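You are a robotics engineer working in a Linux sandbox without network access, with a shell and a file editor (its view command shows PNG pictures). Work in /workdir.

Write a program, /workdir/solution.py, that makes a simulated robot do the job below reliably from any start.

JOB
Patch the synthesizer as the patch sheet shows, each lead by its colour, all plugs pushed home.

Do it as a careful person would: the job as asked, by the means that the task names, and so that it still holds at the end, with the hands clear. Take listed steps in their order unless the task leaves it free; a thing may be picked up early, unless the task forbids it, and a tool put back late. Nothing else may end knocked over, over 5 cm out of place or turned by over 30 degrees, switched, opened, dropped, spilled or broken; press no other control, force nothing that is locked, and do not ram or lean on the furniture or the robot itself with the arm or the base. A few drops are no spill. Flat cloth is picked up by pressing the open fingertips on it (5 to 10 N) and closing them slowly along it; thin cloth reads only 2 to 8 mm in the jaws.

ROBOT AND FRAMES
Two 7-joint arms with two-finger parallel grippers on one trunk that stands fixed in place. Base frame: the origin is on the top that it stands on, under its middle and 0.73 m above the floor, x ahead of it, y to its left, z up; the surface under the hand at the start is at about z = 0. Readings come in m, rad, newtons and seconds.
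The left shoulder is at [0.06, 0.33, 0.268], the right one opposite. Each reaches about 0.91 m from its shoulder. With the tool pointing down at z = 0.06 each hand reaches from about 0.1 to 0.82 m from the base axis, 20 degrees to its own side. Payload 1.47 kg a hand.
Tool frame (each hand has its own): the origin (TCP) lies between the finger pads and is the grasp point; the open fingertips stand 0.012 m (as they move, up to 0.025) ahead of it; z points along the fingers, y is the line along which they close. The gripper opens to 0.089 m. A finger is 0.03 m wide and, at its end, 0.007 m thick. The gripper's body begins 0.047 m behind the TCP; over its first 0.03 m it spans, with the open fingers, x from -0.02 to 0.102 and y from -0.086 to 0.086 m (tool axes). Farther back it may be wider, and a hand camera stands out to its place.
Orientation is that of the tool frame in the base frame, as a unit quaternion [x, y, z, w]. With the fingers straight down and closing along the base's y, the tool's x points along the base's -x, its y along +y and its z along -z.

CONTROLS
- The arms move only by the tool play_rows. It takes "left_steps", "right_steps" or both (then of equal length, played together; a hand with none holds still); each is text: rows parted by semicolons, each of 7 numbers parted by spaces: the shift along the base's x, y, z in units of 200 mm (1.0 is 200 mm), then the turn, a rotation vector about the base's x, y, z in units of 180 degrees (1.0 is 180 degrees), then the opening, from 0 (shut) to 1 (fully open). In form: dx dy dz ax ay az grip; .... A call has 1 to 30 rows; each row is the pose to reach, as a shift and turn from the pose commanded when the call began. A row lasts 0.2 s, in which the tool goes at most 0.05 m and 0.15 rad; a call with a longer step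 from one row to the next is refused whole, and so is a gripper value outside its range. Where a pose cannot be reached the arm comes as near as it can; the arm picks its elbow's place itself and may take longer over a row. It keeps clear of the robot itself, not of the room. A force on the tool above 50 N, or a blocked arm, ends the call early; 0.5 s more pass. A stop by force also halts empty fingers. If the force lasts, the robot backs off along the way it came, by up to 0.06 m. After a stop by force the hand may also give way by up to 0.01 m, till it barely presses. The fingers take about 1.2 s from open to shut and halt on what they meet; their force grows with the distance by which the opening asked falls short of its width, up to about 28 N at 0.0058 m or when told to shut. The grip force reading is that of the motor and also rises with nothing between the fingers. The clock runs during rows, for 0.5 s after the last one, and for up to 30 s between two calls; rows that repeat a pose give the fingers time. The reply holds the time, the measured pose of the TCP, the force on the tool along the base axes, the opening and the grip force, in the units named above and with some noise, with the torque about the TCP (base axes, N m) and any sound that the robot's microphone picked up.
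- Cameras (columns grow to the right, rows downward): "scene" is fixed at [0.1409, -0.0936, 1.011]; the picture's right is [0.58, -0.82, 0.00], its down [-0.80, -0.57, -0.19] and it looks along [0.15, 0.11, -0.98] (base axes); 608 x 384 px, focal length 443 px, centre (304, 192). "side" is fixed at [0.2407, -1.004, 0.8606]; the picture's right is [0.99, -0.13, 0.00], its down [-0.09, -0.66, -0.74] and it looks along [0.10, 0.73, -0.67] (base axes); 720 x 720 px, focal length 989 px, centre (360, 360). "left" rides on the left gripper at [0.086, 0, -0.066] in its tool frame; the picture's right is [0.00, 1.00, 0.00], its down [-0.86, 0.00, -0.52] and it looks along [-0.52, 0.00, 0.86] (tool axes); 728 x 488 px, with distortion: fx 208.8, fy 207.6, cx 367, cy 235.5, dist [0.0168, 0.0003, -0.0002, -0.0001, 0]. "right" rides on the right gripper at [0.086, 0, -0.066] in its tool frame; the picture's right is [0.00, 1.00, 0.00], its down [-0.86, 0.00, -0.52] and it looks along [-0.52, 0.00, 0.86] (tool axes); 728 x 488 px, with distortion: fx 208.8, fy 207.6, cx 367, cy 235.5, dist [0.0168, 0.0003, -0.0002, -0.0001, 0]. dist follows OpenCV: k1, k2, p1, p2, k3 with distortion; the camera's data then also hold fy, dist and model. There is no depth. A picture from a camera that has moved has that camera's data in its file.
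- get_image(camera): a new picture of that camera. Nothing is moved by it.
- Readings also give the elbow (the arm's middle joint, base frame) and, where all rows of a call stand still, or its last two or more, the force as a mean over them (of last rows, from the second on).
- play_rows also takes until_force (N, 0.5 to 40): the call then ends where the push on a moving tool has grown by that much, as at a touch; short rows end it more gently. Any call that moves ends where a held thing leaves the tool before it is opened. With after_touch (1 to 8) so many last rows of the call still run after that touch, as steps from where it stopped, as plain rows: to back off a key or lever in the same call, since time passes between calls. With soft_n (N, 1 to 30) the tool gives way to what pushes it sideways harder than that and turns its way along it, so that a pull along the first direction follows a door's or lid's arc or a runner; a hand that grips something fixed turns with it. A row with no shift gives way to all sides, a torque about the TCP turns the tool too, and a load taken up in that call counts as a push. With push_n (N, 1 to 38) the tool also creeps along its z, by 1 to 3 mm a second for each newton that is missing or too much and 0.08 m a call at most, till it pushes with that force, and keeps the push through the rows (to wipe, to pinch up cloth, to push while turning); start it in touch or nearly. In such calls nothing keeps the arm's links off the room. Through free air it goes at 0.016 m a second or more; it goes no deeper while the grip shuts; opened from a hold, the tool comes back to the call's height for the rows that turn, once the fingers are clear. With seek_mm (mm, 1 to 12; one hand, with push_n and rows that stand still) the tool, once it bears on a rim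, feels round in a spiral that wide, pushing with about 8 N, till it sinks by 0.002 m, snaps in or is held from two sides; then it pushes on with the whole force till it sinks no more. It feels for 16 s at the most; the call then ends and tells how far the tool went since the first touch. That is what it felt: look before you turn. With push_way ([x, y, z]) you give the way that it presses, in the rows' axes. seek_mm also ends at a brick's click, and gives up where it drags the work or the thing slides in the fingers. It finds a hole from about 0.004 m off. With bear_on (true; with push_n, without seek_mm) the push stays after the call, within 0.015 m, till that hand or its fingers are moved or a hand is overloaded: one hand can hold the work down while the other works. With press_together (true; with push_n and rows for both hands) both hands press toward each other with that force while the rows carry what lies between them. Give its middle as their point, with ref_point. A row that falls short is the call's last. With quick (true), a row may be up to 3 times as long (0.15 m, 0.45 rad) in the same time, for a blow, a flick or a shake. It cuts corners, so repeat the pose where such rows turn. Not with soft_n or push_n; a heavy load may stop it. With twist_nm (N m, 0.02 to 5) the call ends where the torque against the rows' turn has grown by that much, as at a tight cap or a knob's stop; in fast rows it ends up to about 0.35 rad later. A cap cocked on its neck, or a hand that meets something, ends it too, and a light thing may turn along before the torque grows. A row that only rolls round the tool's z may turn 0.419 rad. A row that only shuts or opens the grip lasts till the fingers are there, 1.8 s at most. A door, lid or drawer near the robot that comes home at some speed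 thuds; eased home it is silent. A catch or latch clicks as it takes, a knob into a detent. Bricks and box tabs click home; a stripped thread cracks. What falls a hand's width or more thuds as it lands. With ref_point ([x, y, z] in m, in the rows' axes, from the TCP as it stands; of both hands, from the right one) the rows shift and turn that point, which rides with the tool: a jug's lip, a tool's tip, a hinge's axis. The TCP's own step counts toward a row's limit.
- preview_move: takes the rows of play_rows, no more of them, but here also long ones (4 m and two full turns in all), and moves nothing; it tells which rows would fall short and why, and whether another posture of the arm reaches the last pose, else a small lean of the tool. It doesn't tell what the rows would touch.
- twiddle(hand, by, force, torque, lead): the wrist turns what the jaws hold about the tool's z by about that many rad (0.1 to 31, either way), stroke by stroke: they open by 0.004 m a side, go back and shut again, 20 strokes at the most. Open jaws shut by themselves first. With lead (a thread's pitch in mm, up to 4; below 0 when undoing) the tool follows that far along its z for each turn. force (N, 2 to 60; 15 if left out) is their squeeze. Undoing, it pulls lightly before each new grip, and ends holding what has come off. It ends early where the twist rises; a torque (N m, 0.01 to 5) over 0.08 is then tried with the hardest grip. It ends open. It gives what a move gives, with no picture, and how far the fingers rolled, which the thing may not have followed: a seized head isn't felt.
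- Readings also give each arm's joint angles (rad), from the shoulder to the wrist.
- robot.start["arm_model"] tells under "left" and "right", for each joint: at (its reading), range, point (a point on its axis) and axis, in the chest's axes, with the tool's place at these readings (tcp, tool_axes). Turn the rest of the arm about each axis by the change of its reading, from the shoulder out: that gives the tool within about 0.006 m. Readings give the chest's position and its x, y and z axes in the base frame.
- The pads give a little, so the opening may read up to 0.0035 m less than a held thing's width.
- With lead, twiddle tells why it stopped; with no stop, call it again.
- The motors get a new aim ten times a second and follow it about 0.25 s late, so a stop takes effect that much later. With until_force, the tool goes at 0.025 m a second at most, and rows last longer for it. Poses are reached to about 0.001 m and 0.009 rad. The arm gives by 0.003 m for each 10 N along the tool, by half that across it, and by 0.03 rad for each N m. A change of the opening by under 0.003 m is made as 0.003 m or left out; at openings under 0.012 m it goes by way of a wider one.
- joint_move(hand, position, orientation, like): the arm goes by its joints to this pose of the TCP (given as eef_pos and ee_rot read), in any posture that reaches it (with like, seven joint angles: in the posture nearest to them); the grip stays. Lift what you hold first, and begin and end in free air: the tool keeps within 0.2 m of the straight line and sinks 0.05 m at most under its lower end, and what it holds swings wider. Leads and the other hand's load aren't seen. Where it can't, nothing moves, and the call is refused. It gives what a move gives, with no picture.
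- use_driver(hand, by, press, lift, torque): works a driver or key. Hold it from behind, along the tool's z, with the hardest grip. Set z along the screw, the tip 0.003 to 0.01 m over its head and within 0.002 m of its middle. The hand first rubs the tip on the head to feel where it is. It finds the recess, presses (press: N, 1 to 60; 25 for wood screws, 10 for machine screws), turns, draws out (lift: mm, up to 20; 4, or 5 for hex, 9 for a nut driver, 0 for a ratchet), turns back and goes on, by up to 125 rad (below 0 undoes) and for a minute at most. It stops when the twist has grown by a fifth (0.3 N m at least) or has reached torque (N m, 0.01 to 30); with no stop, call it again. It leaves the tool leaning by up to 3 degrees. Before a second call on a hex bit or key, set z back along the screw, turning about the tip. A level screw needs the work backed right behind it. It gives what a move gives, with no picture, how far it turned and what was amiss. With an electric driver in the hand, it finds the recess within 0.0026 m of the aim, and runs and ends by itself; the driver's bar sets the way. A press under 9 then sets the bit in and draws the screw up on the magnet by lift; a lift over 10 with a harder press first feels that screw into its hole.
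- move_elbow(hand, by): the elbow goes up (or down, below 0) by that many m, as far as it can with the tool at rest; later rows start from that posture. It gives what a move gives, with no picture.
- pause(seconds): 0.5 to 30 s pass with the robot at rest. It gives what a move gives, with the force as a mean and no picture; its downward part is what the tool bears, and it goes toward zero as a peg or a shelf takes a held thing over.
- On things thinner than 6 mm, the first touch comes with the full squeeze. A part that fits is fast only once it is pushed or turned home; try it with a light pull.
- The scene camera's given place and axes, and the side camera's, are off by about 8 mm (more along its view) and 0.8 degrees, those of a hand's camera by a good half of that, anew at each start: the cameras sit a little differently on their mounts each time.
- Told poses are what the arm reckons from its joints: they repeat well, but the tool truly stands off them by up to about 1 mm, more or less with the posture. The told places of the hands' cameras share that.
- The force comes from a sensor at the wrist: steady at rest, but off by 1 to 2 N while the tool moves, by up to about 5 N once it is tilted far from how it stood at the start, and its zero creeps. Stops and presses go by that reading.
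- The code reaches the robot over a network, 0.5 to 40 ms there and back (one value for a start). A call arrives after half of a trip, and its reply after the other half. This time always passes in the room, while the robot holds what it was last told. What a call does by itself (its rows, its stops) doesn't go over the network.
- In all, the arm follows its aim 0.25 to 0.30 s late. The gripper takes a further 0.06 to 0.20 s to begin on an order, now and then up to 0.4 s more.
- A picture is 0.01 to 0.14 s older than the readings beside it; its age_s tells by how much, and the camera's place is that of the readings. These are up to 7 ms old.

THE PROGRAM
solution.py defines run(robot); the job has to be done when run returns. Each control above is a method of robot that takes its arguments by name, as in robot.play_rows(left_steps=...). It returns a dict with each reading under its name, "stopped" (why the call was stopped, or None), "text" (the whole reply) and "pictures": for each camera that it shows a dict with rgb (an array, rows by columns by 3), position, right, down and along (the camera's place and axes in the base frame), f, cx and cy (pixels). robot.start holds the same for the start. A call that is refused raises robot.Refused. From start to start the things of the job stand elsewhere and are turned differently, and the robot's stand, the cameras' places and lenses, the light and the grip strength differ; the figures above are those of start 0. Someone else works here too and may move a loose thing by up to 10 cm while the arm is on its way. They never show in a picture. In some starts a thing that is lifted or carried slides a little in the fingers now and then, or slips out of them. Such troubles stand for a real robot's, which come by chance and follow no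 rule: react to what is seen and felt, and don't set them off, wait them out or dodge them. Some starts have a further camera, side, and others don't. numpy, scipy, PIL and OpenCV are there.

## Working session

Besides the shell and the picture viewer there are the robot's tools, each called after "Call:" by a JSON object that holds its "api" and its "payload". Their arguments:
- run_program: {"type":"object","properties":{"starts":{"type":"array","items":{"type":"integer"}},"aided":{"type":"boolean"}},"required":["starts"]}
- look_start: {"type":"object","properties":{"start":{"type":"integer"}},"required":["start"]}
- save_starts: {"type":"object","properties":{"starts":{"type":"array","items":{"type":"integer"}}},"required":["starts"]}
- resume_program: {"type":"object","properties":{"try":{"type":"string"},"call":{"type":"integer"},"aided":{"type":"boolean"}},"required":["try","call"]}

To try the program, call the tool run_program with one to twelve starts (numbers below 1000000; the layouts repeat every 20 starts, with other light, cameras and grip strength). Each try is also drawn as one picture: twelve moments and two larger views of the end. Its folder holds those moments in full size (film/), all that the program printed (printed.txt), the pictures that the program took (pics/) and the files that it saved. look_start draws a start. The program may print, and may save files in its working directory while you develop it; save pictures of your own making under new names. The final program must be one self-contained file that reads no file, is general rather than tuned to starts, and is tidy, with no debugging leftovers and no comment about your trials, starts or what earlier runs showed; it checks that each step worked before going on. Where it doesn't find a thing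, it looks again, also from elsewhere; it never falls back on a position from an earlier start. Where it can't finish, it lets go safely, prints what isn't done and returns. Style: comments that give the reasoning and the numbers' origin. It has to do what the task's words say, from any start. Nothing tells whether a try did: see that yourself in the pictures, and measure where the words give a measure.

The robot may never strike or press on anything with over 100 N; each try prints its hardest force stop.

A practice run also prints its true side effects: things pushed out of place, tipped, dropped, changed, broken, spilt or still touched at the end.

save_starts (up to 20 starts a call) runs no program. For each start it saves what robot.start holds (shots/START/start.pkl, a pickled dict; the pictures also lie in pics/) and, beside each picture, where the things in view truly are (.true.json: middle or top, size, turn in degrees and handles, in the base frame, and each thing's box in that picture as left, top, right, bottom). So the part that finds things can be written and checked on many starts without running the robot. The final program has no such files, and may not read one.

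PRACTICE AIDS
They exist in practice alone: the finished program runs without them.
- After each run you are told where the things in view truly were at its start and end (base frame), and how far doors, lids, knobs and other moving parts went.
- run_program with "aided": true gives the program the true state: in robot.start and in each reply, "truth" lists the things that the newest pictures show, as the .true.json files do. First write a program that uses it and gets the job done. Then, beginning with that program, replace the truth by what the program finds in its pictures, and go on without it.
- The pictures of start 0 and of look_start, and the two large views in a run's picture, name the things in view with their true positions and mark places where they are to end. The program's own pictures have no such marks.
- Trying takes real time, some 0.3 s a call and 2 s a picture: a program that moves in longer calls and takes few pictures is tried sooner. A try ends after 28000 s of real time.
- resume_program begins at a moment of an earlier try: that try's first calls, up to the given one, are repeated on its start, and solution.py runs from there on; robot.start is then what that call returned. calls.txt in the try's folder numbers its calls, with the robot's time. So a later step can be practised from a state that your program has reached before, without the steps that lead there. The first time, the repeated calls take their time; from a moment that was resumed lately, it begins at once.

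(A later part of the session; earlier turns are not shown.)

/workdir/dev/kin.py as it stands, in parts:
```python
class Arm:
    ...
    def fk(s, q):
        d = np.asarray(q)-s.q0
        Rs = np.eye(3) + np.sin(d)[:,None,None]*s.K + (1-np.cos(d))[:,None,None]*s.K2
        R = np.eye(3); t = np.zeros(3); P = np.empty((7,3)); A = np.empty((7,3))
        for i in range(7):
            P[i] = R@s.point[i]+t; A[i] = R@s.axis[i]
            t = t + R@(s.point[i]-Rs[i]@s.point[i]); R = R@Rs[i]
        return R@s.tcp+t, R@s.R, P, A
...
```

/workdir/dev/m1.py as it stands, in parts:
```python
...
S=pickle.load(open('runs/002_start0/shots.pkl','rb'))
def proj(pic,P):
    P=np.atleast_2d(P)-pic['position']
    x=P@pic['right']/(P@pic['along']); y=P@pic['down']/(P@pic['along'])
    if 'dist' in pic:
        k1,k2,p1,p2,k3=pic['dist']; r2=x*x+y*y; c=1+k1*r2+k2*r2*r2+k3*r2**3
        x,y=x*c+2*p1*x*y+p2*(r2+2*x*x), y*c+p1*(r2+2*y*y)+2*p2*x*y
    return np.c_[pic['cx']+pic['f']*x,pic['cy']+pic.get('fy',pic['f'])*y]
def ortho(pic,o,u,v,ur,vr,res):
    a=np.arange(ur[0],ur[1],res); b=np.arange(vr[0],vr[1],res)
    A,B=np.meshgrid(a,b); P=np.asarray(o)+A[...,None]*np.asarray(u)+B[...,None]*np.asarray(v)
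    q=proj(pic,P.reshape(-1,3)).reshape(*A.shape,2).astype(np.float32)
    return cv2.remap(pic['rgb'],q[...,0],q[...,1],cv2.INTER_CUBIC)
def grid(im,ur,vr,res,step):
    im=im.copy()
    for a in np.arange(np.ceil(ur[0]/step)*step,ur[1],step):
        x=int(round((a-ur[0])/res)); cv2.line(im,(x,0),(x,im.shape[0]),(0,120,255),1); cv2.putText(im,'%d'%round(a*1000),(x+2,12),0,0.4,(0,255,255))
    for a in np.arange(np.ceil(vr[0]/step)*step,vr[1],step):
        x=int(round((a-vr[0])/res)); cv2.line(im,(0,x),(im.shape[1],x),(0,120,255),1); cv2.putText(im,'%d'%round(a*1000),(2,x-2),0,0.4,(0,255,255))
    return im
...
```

View /workdir/mine/z.png

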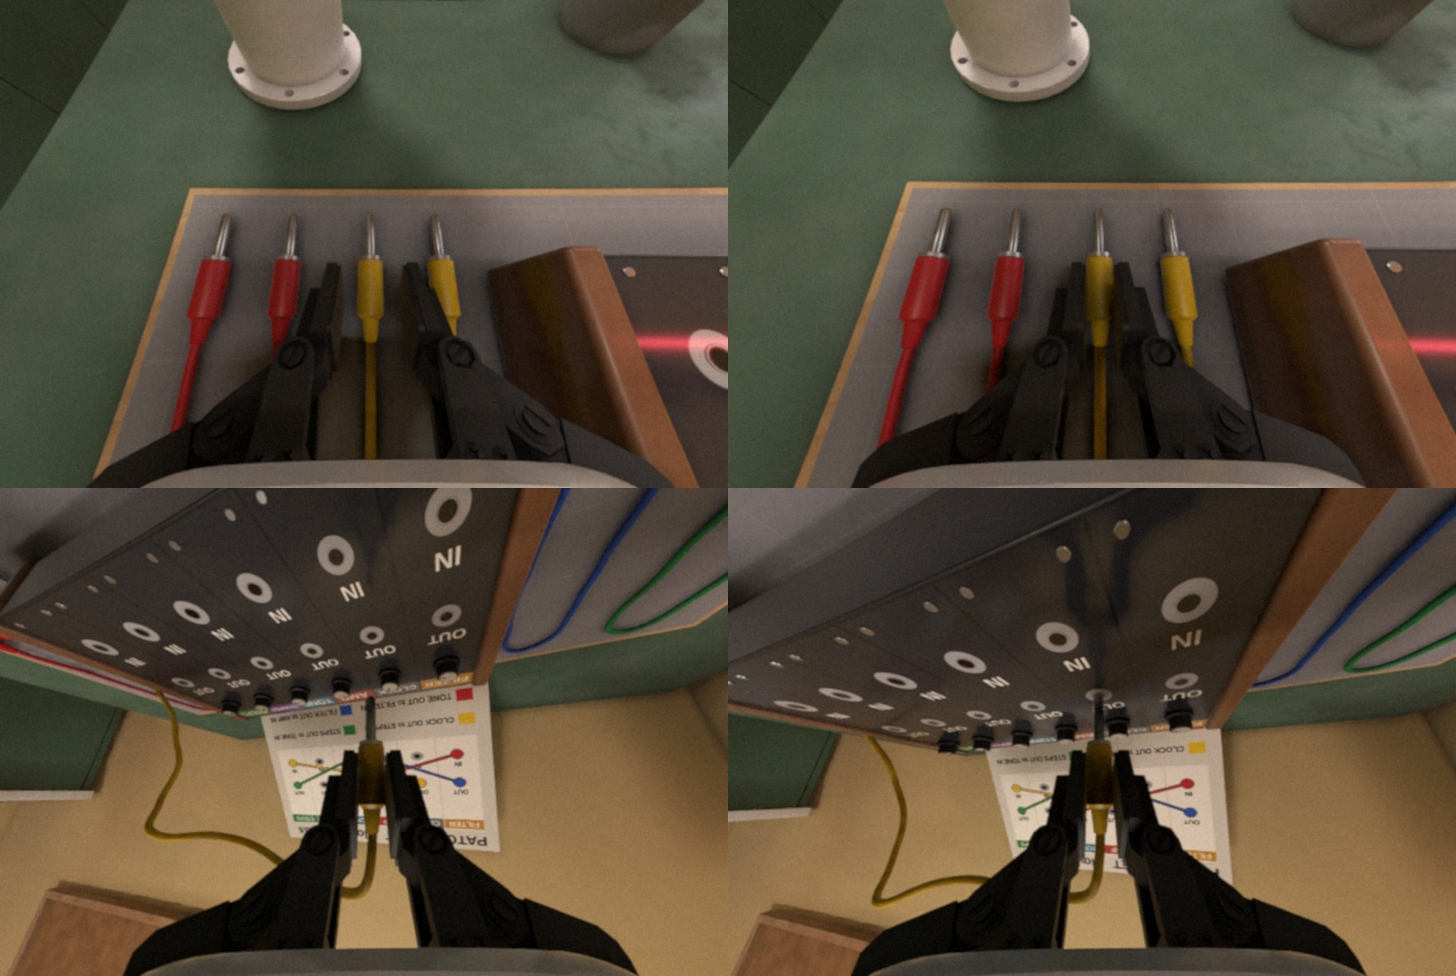

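View /workdir/runs/004_start0/pics/133_side.png

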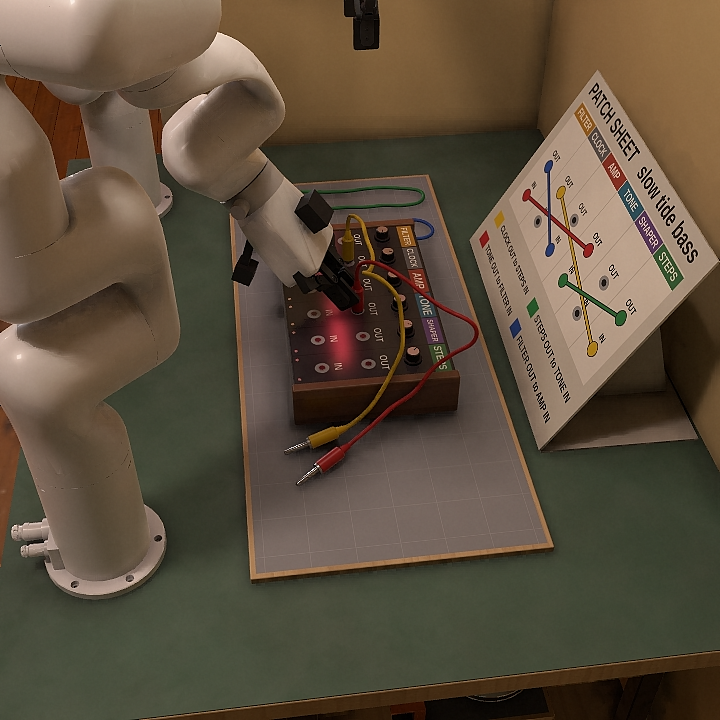

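```bash
cd /workdir; cat > dev/v2.py <<'E'
import sys; sys.path.insert(0,'dev')
from m1 import *
from scipy.spatial.transform import Rotation as Rot
print([(i,s['cam'],s['tag'],s['poses'][s['cam']][0] if s['cam']!='side' else '') for i,s in enumerate(S)])
c=pickle.load(open('mine/cal0.pkl','rb'))
def cal(pic,c):
    R=np.array([pic['right'],pic['down'],pic['along']]).T
    R2=R@Rot.from_rotvec(c[3:6]).as_matrix(); p=dict(pic); p['position']=pic['position']+R@c[:3]
    p['right'],p['down'],p['along']=R2.T; return p
Z=Rot.from_euler('z',-1,degrees=True).as_matrix()
up=Z@np.array([0.186,0,0.265]); up/=np.linalg.norm(up); rt=Z@np.array([0,-1,0])
ur=(-0.24,0.24); vr=(-0.19,0.19)
ims=[grid(ortho(cal(S[i]['pic'],c),[0.65,-0.045,0.133],rt,-up,ur,vr,0.0006),ur,vr,0.0006,0.04) for i in (5,1)]
cv2.imwrite('mine/z.png',np.hstack(ims)[...,::-1])
E
python3 dev/v2.py
python3 - <<'E'
import json,os,pickle,numpy as np
os.chdir('/workdir')
for s in range(20):
    T=json.load(open(f'shots/{s}/pics/000_scene.true.json'))['things']; st=pickle.load(open(f'shots/{s}/start.pkl','rb'))
    d={t['name']:t for t in T}
    sy=d.get('desktop synthesizer'); sh=d.get('patch sheet')
    print(s,sy and (sy['centre'],sy['yaw']),sh and (sh['centre'],sh['yaw'],sh['size']),np.round(st['left_eef_pos'],2),np.round(st['right_eef_pos'],2),np.round(st['left_joint angles'],1),np.round(st['right_joint angles'],1),np.round(st['chest position'],3))
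E
```

```text
[(0, 'left', 'top', array([ 0.3798, -0.0232,  0.1601])), (1, 'left', 'top', array([ 0.4205, -0.0222,  0.1597])), (2, 'left', 'top', array([0.3998, 0.0491, 0.1402])), (3, 'left', 'top', array([ 0.4001, -0.0599,  0.1399])), (4, 'left', 'front', array([ 0.3199, -0.0233,  0.14  ])), (5, 'left', 'sheet', array([ 0.5199, -0.0399,  0.2996])), (6, 'left', 'plugs', array([0.3302, 0.2401, 0.1004])), (7, 'right', 'gripper side', array([ 0.3304, -0.2063,  0.2807])), (8, 'side', '', ''), (9, 'right', 'gripper front', array([ 0.3302, -0.2065,  0.2807])), (10, 'side', '', '')]
0 ([0.37, -0.023, 0.045], -90.0) ([0.65, -0.045, 0.133], -91.0, [0.42, 0.193, 0.265]) [0.38 0.1  0.34] [ 0.4  -0.22  0.31] [ 0.9 -0.3 -0.2  2.  -0.1  1.4 -2.5] [ 1.4 -0.6 -0.8  2.2 -0.4  1.4 -2.4] [ 0.    -0.     0.268]
1 ([0.369, 0.027, 0.045], -90.0) ([0.644, 0.012, 0.133], -90.0, [0.42, 0.193, 0.265]) [0.4  0.23 0.27] [ 0.38 -0.1   0.35] [ 0.9 -0.5 -0.5  2.3 -0.2  1.3 -2.6] [ 0.9 -0.3 -0.3  2.  -0.1  1.4 -2.4] [-0.     0.     0.268]
2 ([0.368, -0.081, 0.045], -90.0) ([0.649, -0.054, 0.133], -90.0, [0.42, 0.193, 0.265]) [0.37 0.12 0.28] [ 0.36 -0.29  0.31] [ 0.3 -0.3  0.2  2.2  0.1  1.3 -2.6] [ 1.2 -0.9 -0.7  2.3 -0.5  1.6 -2.4] [-0.    -0.     0.268]
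3 ([0.37, 0.034, 0.045], -90.0) ([0.645, 0.027, 0.133], -90.0, [0.42, 0.193, 0.265]) [0.36 0.16 0.36] [ 0.38 -0.1   0.3 ] [ 0.9 -0.5 -0.3  2.1 -0.1  1.5 -2.5] [ 0.8 -0.3 -0.2  2.1 -0.1  1.3 -2.5] [-0.    -0.     0.268]
4 ([0.371, 0.014, 0.045], -90.0) ([0.645, 0.027, 0.133], -90.0, [0.42, 0.193, 0.265]) [0.36 0.15 0.35] [ 0.38 -0.1   0.36] [ 1.1 -0.5 -0.4  2.1 -0.2  1.5 -2.4] [ 0.9 -0.3 -0.2  1.9 -0.1  1.5 -2.4] [0.    0.    0.268]
5 ([0.319, 0.027, 0.045], -90.0) ([0.593, 0.039, 0.133], -90.0, [0.42, 0.193, 0.265]) [0.34 0.18 0.38] [ 0.44 -0.15  0.29] [ 0.8 -0.5 -0.2  2.1 -0.1  1.6 -2.5] [ 1.5 -0.3 -0.9  2.1 -0.3  1.3 -2.5] [ 0.    -0.     0.268]
6 ([0.366, -0.012, 0.045], -90.0) ([0.645, -0.023, 0.133], -90.0, [0.42, 0.193, 0.265]) [0.43 0.18 0.3 ] [ 0.37 -0.14  0.31] [ 0.7 -0.3 -0.3  2.1 -0.1  1.3 -2.7] [ 1.1 -0.4 -0.4  2.2 -0.2  1.4 -2.4] [-0.     0.     0.268]
7 ([0.353, -0.005, 0.045], -87.0) ([0.645, -0.012, 0.133], -90.0, [0.42, 0.193, 0.265]) [0.36 0.16 0.35] [ 0.35 -0.17  0.35] [ 0.6 -0.5 -0.1  2.1 -0.   1.5 -2.6] [ 1.1 -0.6 -0.4  2.1 -0.2  1.5 -2.4] [-0.    -0.     0.268]
8 ([0.37, -0.023, 0.045], -90.0) ([0.643, -0.004, 0.133], -90.0, [0.42, 0.193, 0.265]) [0.36 0.14 0.34] [ 0.34 -0.2   0.37] [ 0.7 -0.4 -0.1  2.1 -0.1  1.4 -2.5] [ 1.1 -0.6 -0.4  2.1 -0.3  1.6 -2.4] [ 0.    -0.     0.268]
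9 ([0.314, 0.006, 0.045], -89.0) ([0.595, 0.027, 0.133], -90.0, [0.42, 0.193, 0.265]) [0.42 0.2  0.3 ] [ 0.45 -0.11  0.29] [ 0.8 -0.4 -0.4  2.2 -0.1  1.3 -2.7] [ 0.6 -0.1 -0.1  2.  -0.   1.3 -2.6] [-0.     0.     0.268]
10 ([0.32, -0.023, 0.045], -90.0) ([0.595, -0.023, 0.133], -90.0, [0.42, 0.193, 0.265]) [0.36 0.15 0.34] [ 0.36 -0.15  0.36] [ 0.5 -0.4  0.1  2.1  0.   1.4 -2.6] [ 1.  -0.5 -0.3  2.1 -0.1  1.5 -2.4] [0.    0.    0.268]
11 ([0.369, 0.027, 0.045], -90.0) ([0.645, 0.027, 0.133], -90.0, [0.42, 0.193, 0.265]) [0.41 0.22 0.28] [ 0.38 -0.1   0.36] [ 0.9 -0.4 -0.5  2.3 -0.2  1.3 -2.6] [ 0.8 -0.3 -0.2  1.9 -0.   1.5 -2.5] [-0.     0.     0.268]
12 ([0.369, 0.077, 0.045], -90.0) ([0.645, 0.077, 0.133], -90.0, [0.42, 0.193, 0.265]) [0.4  0.22 0.3 ] [ 0.38 -0.1   0.35] [ 0.9 -0.5 -0.5  2.2 -0.2  1.3 -2.6] [ 0.8 -0.3 -0.1  2.  -0.   1.4 -2.5] [-0.     0.     0.268]
13 ([0.37, -0.023, 0.045], -90.0) ([0.645, -0.023, 0.133], -90.0, [0.42, 0.193, 0.265]) [0.36 0.16 0.32] [ 0.36 -0.15  0.36] [ 0.6 -0.5 -0.1  2.2 -0.   1.4 -2.6] [ 1.  -0.4 -0.4  2.1 -0.1  1.5 -2.4] [ 0.    -0.     0.268]
14 ([0.369, 0.027, 0.045], -90.0) ([0.645, 0.027, 0.133], -90.0, [0.42, 0.193, 0.265]) [0.36 0.15 0.37] [ 0.38 -0.11  0.32] [ 1.  -0.5 -0.3  2.1 -0.1  1.5 -2.5] [ 0.9 -0.3 -0.3  2.1 -0.1  1.4 -2.4] [ 0.    -0.     0.268]
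15 ([0.369, 0.077, 0.045], -90.0) ([0.645, 0.077, 0.133], -90.0, [0.42, 0.193, 0.265]) [0.4  0.24 0.27] [ 0.38 -0.08  0.34] [ 0.9 -0.5 -0.5  2.3 -0.2  1.3 -2.6] [ 0.7 -0.2 -0.1  2.  -0.   1.4 -2.5] [ 0.    -0.     0.268]
16 ([0.37, -0.023, 0.045], -90.0) ([0.645, -0.023, 0.133], -90.0, [0.42, 0.193, 0.265]) [0.37 0.12 0.31] [ 0.4  -0.22  0.33] [ 0.8 -0.4 -0.2  2.2 -0.1  1.3 -2.5] [ 1.3 -0.6 -0.8  2.1 -0.4  1.5 -2.4] [-0.    -0.     0.268]
17 ([0.37, -0.023, 0.045], -90.0) ([0.645, -0.023, 0.133], -90.0, [0.42, 0.193, 0.265]) [0.35 0.17 0.33] [ 0.36 -0.16  0.33] [ 0.6 -0.5 -0.1  2.2 -0.   1.4 -2.6] [ 1.  -0.5 -0.4  2.2 -0.2  1.4 -2.4] [0.    0.    0.268]
18 ([0.369, -0.023, 0.045], -90.0) ([0.645, -0.023, 0.133], -90.0, [0.42, 0.193, 0.265]) [0.44 0.16 0.3 ] [ 0.35 -0.18  0.34] [ 0.7 -0.2 -0.2  2.1 -0.1  1.3 -2.7] [ 1.1 -0.6 -0.4  2.2 -0.2  1.5 -2.4] [0.    0.    0.268]
19 ([0.369, -0.023, 0.045], -90.0) ([0.645, -0.023, 0.133], -90.0, [0.42, 0.193, 0.265]) [0.37 0.12 0.34] [ 0.36 -0.16  0.38] [ 0.8 -0.3 -0.2  2.1 -0.1  1.4 -2.5] [ 1.1 -0.5 -0.4  2.  -0.2  1.6 -2.4] [0.    0.    0.268]
```

View /workdir/mine/z.png

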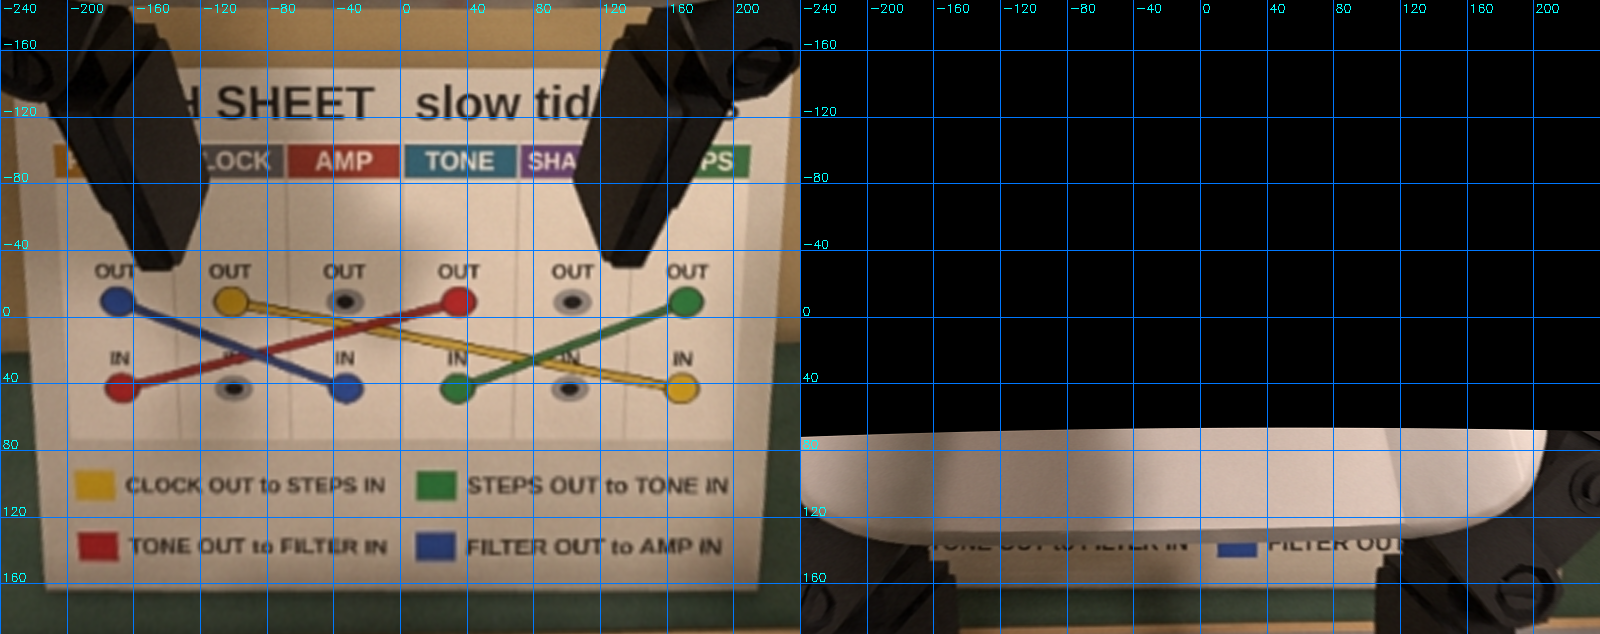

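```bash
cd /workdir; grep -E "^move|TRUE|snap" runs/004_start0/printed.txt | cut -c1-175 | sed -n 14,42p; grep -E "snap" runs/004_start0/printed.txt | cut -c1-300; cut -c1-260 runs/005_start0/printed.txt | head -40
python3 - <<'E'
import pickle,numpy as np
st=pickle.load(open('/workdir/shots/0/start.pkl','rb'))
print(st.keys()); 
import sys; sys.path.insert(0,'/workdir/dev')
exec(open('/workdir/dev/base0.py').read()); exec(open('/workdir/dev/kin.py').read())
np.set_printoptions(precision=4,suppress=True)
for h in ('left','right'):
    a=Arm(st,h); t,R,P,A=a.fk([0,0,0,np.pi/2,0,0,0]); print(h,t,R,np.c_[P,A],sep='\n')
print({k:(v if k!='rgb' else v.shape) for k,v in st['pictures']['left'].items()})
E
```

```text
   TRUE [0.293, -0.216, 0.023] 98.0 73 [0.003, 0.043]
   TRUE [0.362, 0.052, 0.108] -110.0 0 [0.069, 0.147]
move right t=29.8 (1.1s) at [0.344 0.059 0.135] err [0.8 0.2 0.3] rot 0.006 F [-0.4, 1.1, -0.1] w 0.0151 stop None
move right t=31.0 (0.9s) at [0.343 0.059 0.133] err [-0.3  0.2  0.3] rot 0.006 F [0.2, 1.1, 1.3] w 0.0151 stop None
move right t=32.1 (1.0s) at [0.344 0.059 0.132] err [0.2 0.1 1.3] rot 0.008 F [1.2, 1.4, 3.4] w 0.0151 stop None
move right t=33.2 (1.0s) at [0.343 0.059 0.127] err [-0.3  0.  -1.4] rot 0.006 F [1.2, 2.4, 1.1] w 0.0151 stop None
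move right t=34.4 (1.0s) at [0.343 0.059 0.126] err [-0.2  0.2 -0.6] rot 0.005 F [0.5, 3.4, 0.2] w 0.0151 stop None
move right t=35.5 (1.3s) at [0.344 0.059 0.125] err [ 0.1 -0.2  0.5] rot 0.004 F [-1.3, 3.2, 0.2] w 0.0151 stop None
move right t=36.6 (1.0s) at [0.343 0.059 0.123] err [-0.  -0.1  1. ] rot 0.005 F [0.9, 2.5, 3.0] w 0.0151 stop None
move right t=37.8 (1.1s) at [0.344 0.059 0.122] err [0.7 0.1 1.4] rot 0.002 F [0.3, 0.8, 5.5] w 0.0151 stop None
move right t=38.9 (1.0s) at [0.344 0.059 0.118] err [ 0.9  0.  -0.5] rot 0.003 F [1.6, 1.4, 4.8] w 0.0151 stop None
move right t=40.0 (0.9s) at [0.344 0.059 0.117] err [ 0.7 -0.4  0.9] rot 0.007 F [2.4, 2.1, 5.9] w 0.0151 stop None
move right t=41.1 (1.5s) at [0.344 0.059 0.116] err [0.9 0.  1.6] rot 0.006 F [3.2, 0.2, 9.4] w 0.0151 stop None
move right t=42.3 (1.3s) at [0.344 0.06  0.116] err [0.6 0.7 3.3] rot 0.012 F [3.3, -1.3, 17.4] w 0.0151 stop None
move right t=43.4 (1.5s) at [0.344 0.059 0.111] err [0.1 0.5 1. ] rot 0.008 F [3.6, 0.3, 18.1] w 0.0151 stop None
move right t=44.5 (1.0s) at [0.344 0.06  0.11 ] err [0.1 0.8 1.6] rot 0.003 F [4.9, 0.8, 19.0] w 0.0151 stop None
move right t=45.7 (1.1s) at [0.344 0.059 0.103] err [ 0.2  0.4 -3.2] rot 0.009 F [5.8, 2.9, 13.2] w 0.0151 stop None
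move right t=46.8 (1.2s) at [0.344 0.059 0.103] err [ 0.1  0.4 -1.3] rot 0.006 F [6.2, 4.4, 11.1] w 0.0151 stop None
move right t=47.9 (0.9s) at [0.343 0.059 0.103] err [-0.   0.4  0.6] rot 0.005 F [6.3, 4.5, 11.1] w 0.0151 stop None
move right t=49.0 (1.0s) at [0.343 0.059 0.103] err [-0.1  0.5  2.3] rot 0.006 F [6.2, 5.8, 15.5] w 0.0151 stop None
   TRUE [0.293, -0.217, 0.023] 103.0 73 [0.004, 0.041]
   TRUE [0.364, 0.052, 0.081] -117.0 1 [0.042, 0.12]
move right t=51.9 (2.0s) at [0.343 0.059 0.102] err [-0.2 -0.1 -0.1] rot 0.002 F [-0.4, 1.0, 0.3] w 0.0267 stop None
move right t=53.4 (0.9s) at [0.315 0.064 0.125] err [-3.9 -4.  -7.9] rot 0.022 F [-0.8, 1.2, 0.2] w 0.0267 stop None
   TRUE [0.293, -0.217, 0.023] 103.0 73 [0.004, 0.042]
   TRUE [0.364, 0.052, 0.081] -118.0 1 [0.042, 0.12]
move right t=64.7 (1.0s) at [ 0.301 -0.355  0.237] err [0.  0.1 0. ] rot 0.000 F [0.9, -1.0, -0.9] w 0.0300 stop None
move right t=68.0 (0.4s) at [ 0.301 -0.355  0.047] err [-0.1 -0.1 -0.9] rot 0.009 F [1.0, -0.7, -0.9] w 0.0300 stop None
move right t=70.1 (1.1s) at [ 0.302 -0.354  0.037] err [0.9 0.5 3. ] rot 0.005 F [1.1, -0.9, -0.4] w 0.0300 stop stopped in row 7 (right hand): the force on the tool changed b
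     q [-0.902 -0.023  1.974  2.531 -1.049  0.801 -0.885] elbow [0.0809, -0.279, 0.56] sw -1 gf 27.8 T [-0.12, -0.39, 0.0] ['heard: snap']
   TRUE [0.293, -0.217, 0.023] 103.0 73 [0.004, 0.042]
   TRUE [0.364, 0.052, 0.081] -118.0 1 [0.042, 0.12]
move right t=53.4 (0.4s) at [0.339 0.056 0.134] err [-4.  -3.7 -8.5] rot 0.022 F [-0.6, 1.3, 0.4] w 0.0267 stop None
     q [ 0.209  0.375  1.089  2.168 -1.129  1.227 -0.857] elbow [0.1779, -0.258, 0.5318] sw 19 gf 0.0 T [-0.15, -0.01, -0.1] []
move right t=55.0 (0.5s) at [0.36  0.053 0.142] err [ 0.4 -0.  -0.1] rot 0.003 F [-0.8, 0.9, 0.3] w 0.0267 stop None
     q [ 0.178  0.358  1.077  2.159 -1.147  1.201 -0.883] elbow [0.176, -0.2621, 0.5341] sw 18 gf 0.2 T [-0.1, -0.05, -0.06] []
look 0 right  0.7s
look 1 side  0.5s
move right t=56.8 (1.0s) at [0.359 0.053 0.142] err [-0.  -0.2 -0.4] rot 0.006 F [-0.6, 0.9, 0.6] w 0.0108 stop None
     q [ 0.176  0.356  1.079  2.159 -1.141  1.197 -0.88 ] elbow [0.176, -0.2621, 0.5341] sw 18 gf 0.4 T [-0.13, -0.01, -0.1] []
look 2 right  0.6s
look 3 side  0.6s
move right t=59.1 (1.5s) at [0.359 0.054 0.137] err [-0.4  0.5 14.1] rot 0.004 F [-0.6, 0.8, 1.3] w 0.0111 stop stopped in row 9 (right hand): the force on the tool changed by as much as was asked; the commanded pose now lies on the row's line, as far along as
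     q [ 0.188  0.37   1.068  2.159 -1.154  1.201 -0.869] elbow [0.1791, -0.261, 0.5321] sw 19 gf 0.8 T [-0.11, 0.03, -0.08] ["stopped in row 9 (right hand): the force on the tool changed by as much as was asked; the commanded pose now lies on the row's line, 
corner [-0.474  0.496 42.107]
   TRUE [0.293, -0.217, 0.023] 103.0 73 [0.004, 0.042]
   TRUE [0.364, 0.052, 0.081] -118.0 0 [0.042, 0.12]
move right t=62.4 (2.3s) at [0.359 0.054 0.132] err [0.1 0.6 8.6] rot 0.009 F [-0.9, 1.3, 1.4] w 0.0089 stop stopped in row 14 (right hand): the force on the tool changed by as much as was asked; the commanded pose now lies on the row's line, as far along as t
     q [ 0.201  0.379  1.054  2.168 -1.178  1.194 -0.85 ] elbow [0.1809, -0.2591, 0.5309] sw 19 gf 8.7 T [-0.1, 0.06, -0.1] ['heard: snap', "stopped in row 14 (right hand): the force on the tool changed by as much as was asked; the commanded pose now lies on t
corner [ 0.289  0.69  36.643]
   TRUE [0.293, -0.217, 0.023] 103.0 73 [0.004, 0.042]
   TRUE [0.364, 0.052, 0.076] -118.0 0 [0.037, 0.115]
move right t=64.4 (1.7s) at [0.359 0.053 0.132] err [0.1 0.2 8.6] rot 0.004 F [-0.5, 1.9, 1.3] w 0.0089 stop stopped in row 7 (right hand): the force on the tool changed by as much as was asked; the commanded pose now lies on the row's line, as far along as th
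     q [ 0.204  0.38   1.051  2.161 -1.169  1.199 -0.86 ] elbow [0.1809, -0.258, 0.53] sw 19 gf 9.1 T [-0.13, -0.02, -0.1] ["stopped in row 7 (right hand): the force on the tool changed by as much as was asked; the commanded pose now lies on the row's line, as
corner [ 0.067  0.085 36.619]
   TRUE [0.293, -0.217, 0.023] 103.0 73 [0.004, 0.042]
   TRUE [0.364, 0.052, 0.076] -118.0 0 [0.037, 0.115]
move right t=66.2 (1.5s) at [0.359 0.053 0.132] err [-0.   0.2  8.6] rot 0.006 F [-1.8, 2.1, 1.3] w 0.0089 stop stopped in row 6 (right hand): the force on the tool changed by as much as was asked; the commanded pose now lies on the row's line, as far along as
     q [ 0.202  0.377  1.049  2.162 -1.166  1.192 -0.853] elbow [0.1809, -0.259, 0.531] sw 19 gf 9.4 T [-0.08, 0.01, -0.08] ["stopped in row 6 (right hand): the force on the tool changed by as much as was asked; the commanded pose now lies on the row's line, a
corner [-0.052  0.308 36.605]
   TRUE [0.293, -0.217, 0.023] 103.0 73 [0.004, 0.042]
   TRUE [0.364, 0.052, 0.076] -118.0 0 [0.037, 0.115]
look 4 right  0.7s
look 5 side  0.6s
move right t=67.4 (1.0s) at [0.361 0.052 0.142] err [ 1.2 -1.5 -0.6] rot 0.012 F [-1.0, 0.9, -0.5] w 0.0100 stop stopped in row 3 (right hand): the held thing left the tool; the commanded pose is now the measured one
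     q [ 0.185  0.354  1.065  2.155 -1.133  1.199 -0.895] elbow [0.175, -0.262, 0.5339] sw 18 gf 0.4 T [-0.09, 0.01, -0.07] ['stopped in row 3 (right hand): the held thing left the tool; the commanded pose is now the measured one']
move right t=69.2 (0.8s) at [0.36  0.052 0.142] err [-0.1  0.2  0.1] rot 0.000 F [-0.4, 1.2, 0.6] w 0.0273 stop None
     q [ 0.187  0.354  1.065  2.155 -1.133  1.199 -0.895] elbow [0.175, -0.262, 0.5339] sw 18 gf 0.0 T [-0.12, 0.02, -0.1] []
move right t=70.7 (0.7s) at [0.335 0.062 0.173] err [-0.1 -0.4  0.6] rot 0.002 F [-0.4, 1.3, 0.0] w 0.0273 stop None
     q [ 0.185  0.271  1.129  2.142 -1.03   1.232 -0.93 ] elbow [0.15, -0.2649, 0.5439] sw 15 gf 0.1 T [-0.15, -0.03, -0.1] []
dict_keys(['stopped', 'text', 'clock', 'left_eef_pos', 'left_ee_rot', 'left_wrist_force', 'left_torque', 'left_gripper_width', 'left_gripper_force', 'left_joint angles', 'left_elbow', 'right_eef_pos', 'right_ee_rot', 'right_wrist_force', 'right_torque', 'right_gripper_width', 'right_gripper_force', 'right_joint angles', 'right_elbow', 'chest position', 'chest axes', 'pictures', 'arm_model'])
left
[0.7017 0.3302 0.7147]
[[ 0.      0.0004  1.    ]
 [ 0.0001 -1.      0.0004]
 [ 1.      0.0001 -0.    ]]
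[[ 0.06    0.3299  0.2681  0.      0.     -1.    ]
 [ 0.06    0.3299  0.2681 -0.0003  1.      0.    ]
 [ 0.06    0.3299  0.5611  0.     -0.     -1.    ]
 [ 0.1125  0.33    0.5611 -0.0004  1.      0.    ]
 [ 0.455   0.3301  0.6386 -1.     -0.0005 -0.    ]
 [ 0.455   0.3301  0.6386 -0.0005  1.     -0.    ]
 [ 0.5519  0.3302  0.7147 -1.     -0.0004  0.    ]]
right
[ 0.702  -0.3298  0.7144]
[[ 0.0001  0.0004  1.    ]
 [-0.     -1.      0.0004]
 [ 1.     -0.     -0.0001]]
[[ 0.0602 -0.3301  0.2681  0.      0.      1.    ]
 [ 0.0602 -0.3301  0.2681 -0.0004  1.      0.    ]
 [ 0.0603 -0.3301  0.5612  0.0001  0.0001  1.    ]
 [ 0.1128 -0.3301  0.5612 -0.0004  1.     -0.    ]
 [ 0.4553 -0.3299  0.6385  1.      0.0004 -0.0001]
 [ 0.4553 -0.3299  0.6385 -0.0004  1.     -0.0001]
 [ 0.5522 -0.3299  0.7145  1.      0.0004 -0.0001]]
{'position': array([0.2926, 0.0956, 0.4052]), 'right': array([0.0001, 1.    , 0.0007]), 'down': array([ 0.8557, -0.0004,  0.5174]), 'along': array([ 0.5174,  0.0005, -0.8557]), 'f': 208.8, 'cx': 367.0, 'cy': 235.5, 'fy': 207.6, 'dist': array([ 0.0168,  0.0003, -0.0002, -0.0001,  0.    ]), 'model': 'radial', 'age_s': 0.032, 'rgb': (488, 728, 3)}
```

```bash
cd /workdir; cat >> dev/v2.py <<'E'
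from scipy.optimize import least_squares
pic=cal(S[5]['pic'],c)
o=np.array([0.65,-0.045,0.133])
def px(x,y): return proj(pic,o+(ur[0]+x*0.0006)*rt-(vr[0]+y*0.0006)*up)[0]
corn=[px(46,590),px(757,589),px(14,110),px(786,68)]
dots=[px(x,302) for x in (117,231,345,458,572,686)]+[px(x,388.5) for x in (122,234,346,458,570,682)]
head=[px(344,161),px(460,161)]
def model(v):
    x,y,yaw,lean,pitch,h1,h2,H,hh=v
    Z=Rot.from_euler('z',yaw).as_matrix(); r=Z@[0,-1,0]; u=Z@[np.cos(lean),0,np.sin(lean)]; o=np.array([x,y,0.001])
    C=[o-0.21*r,o+0.21*r,o+0.21*r+H*u]
    D=[o+(i-2.5)*pitch*r+h*u for h in (h1,h2) for i in range(6)]
    return proj(pic,np.array(C+D+[o+(i-2.5)*pitch*r+hh*u for i in (2,3)]))
f=lambda v:(model(v)-np.array([corn[0],corn[1],corn[3]]+dots+head)).ravel()
r=least_squares(f,[0.555,-0.045,0,1.08,0.065,0.17,0.12,0.297,0.24]); print(r.x,np.degrees(r.x[2:4]),np.abs(r.fun).max(), r.x[7]*np.sin(r.x[3]))
E
python3 dev/v2.py | tail -2
```

```text
[ 0.55446047 -0.0443209  -0.01675838  1.04325591  0.06449688  0.17463633
  0.12409023  0.30438254  0.25400226] [-0.96018434 59.77416033] 1.1021905516988113 0.2630010802155568
```

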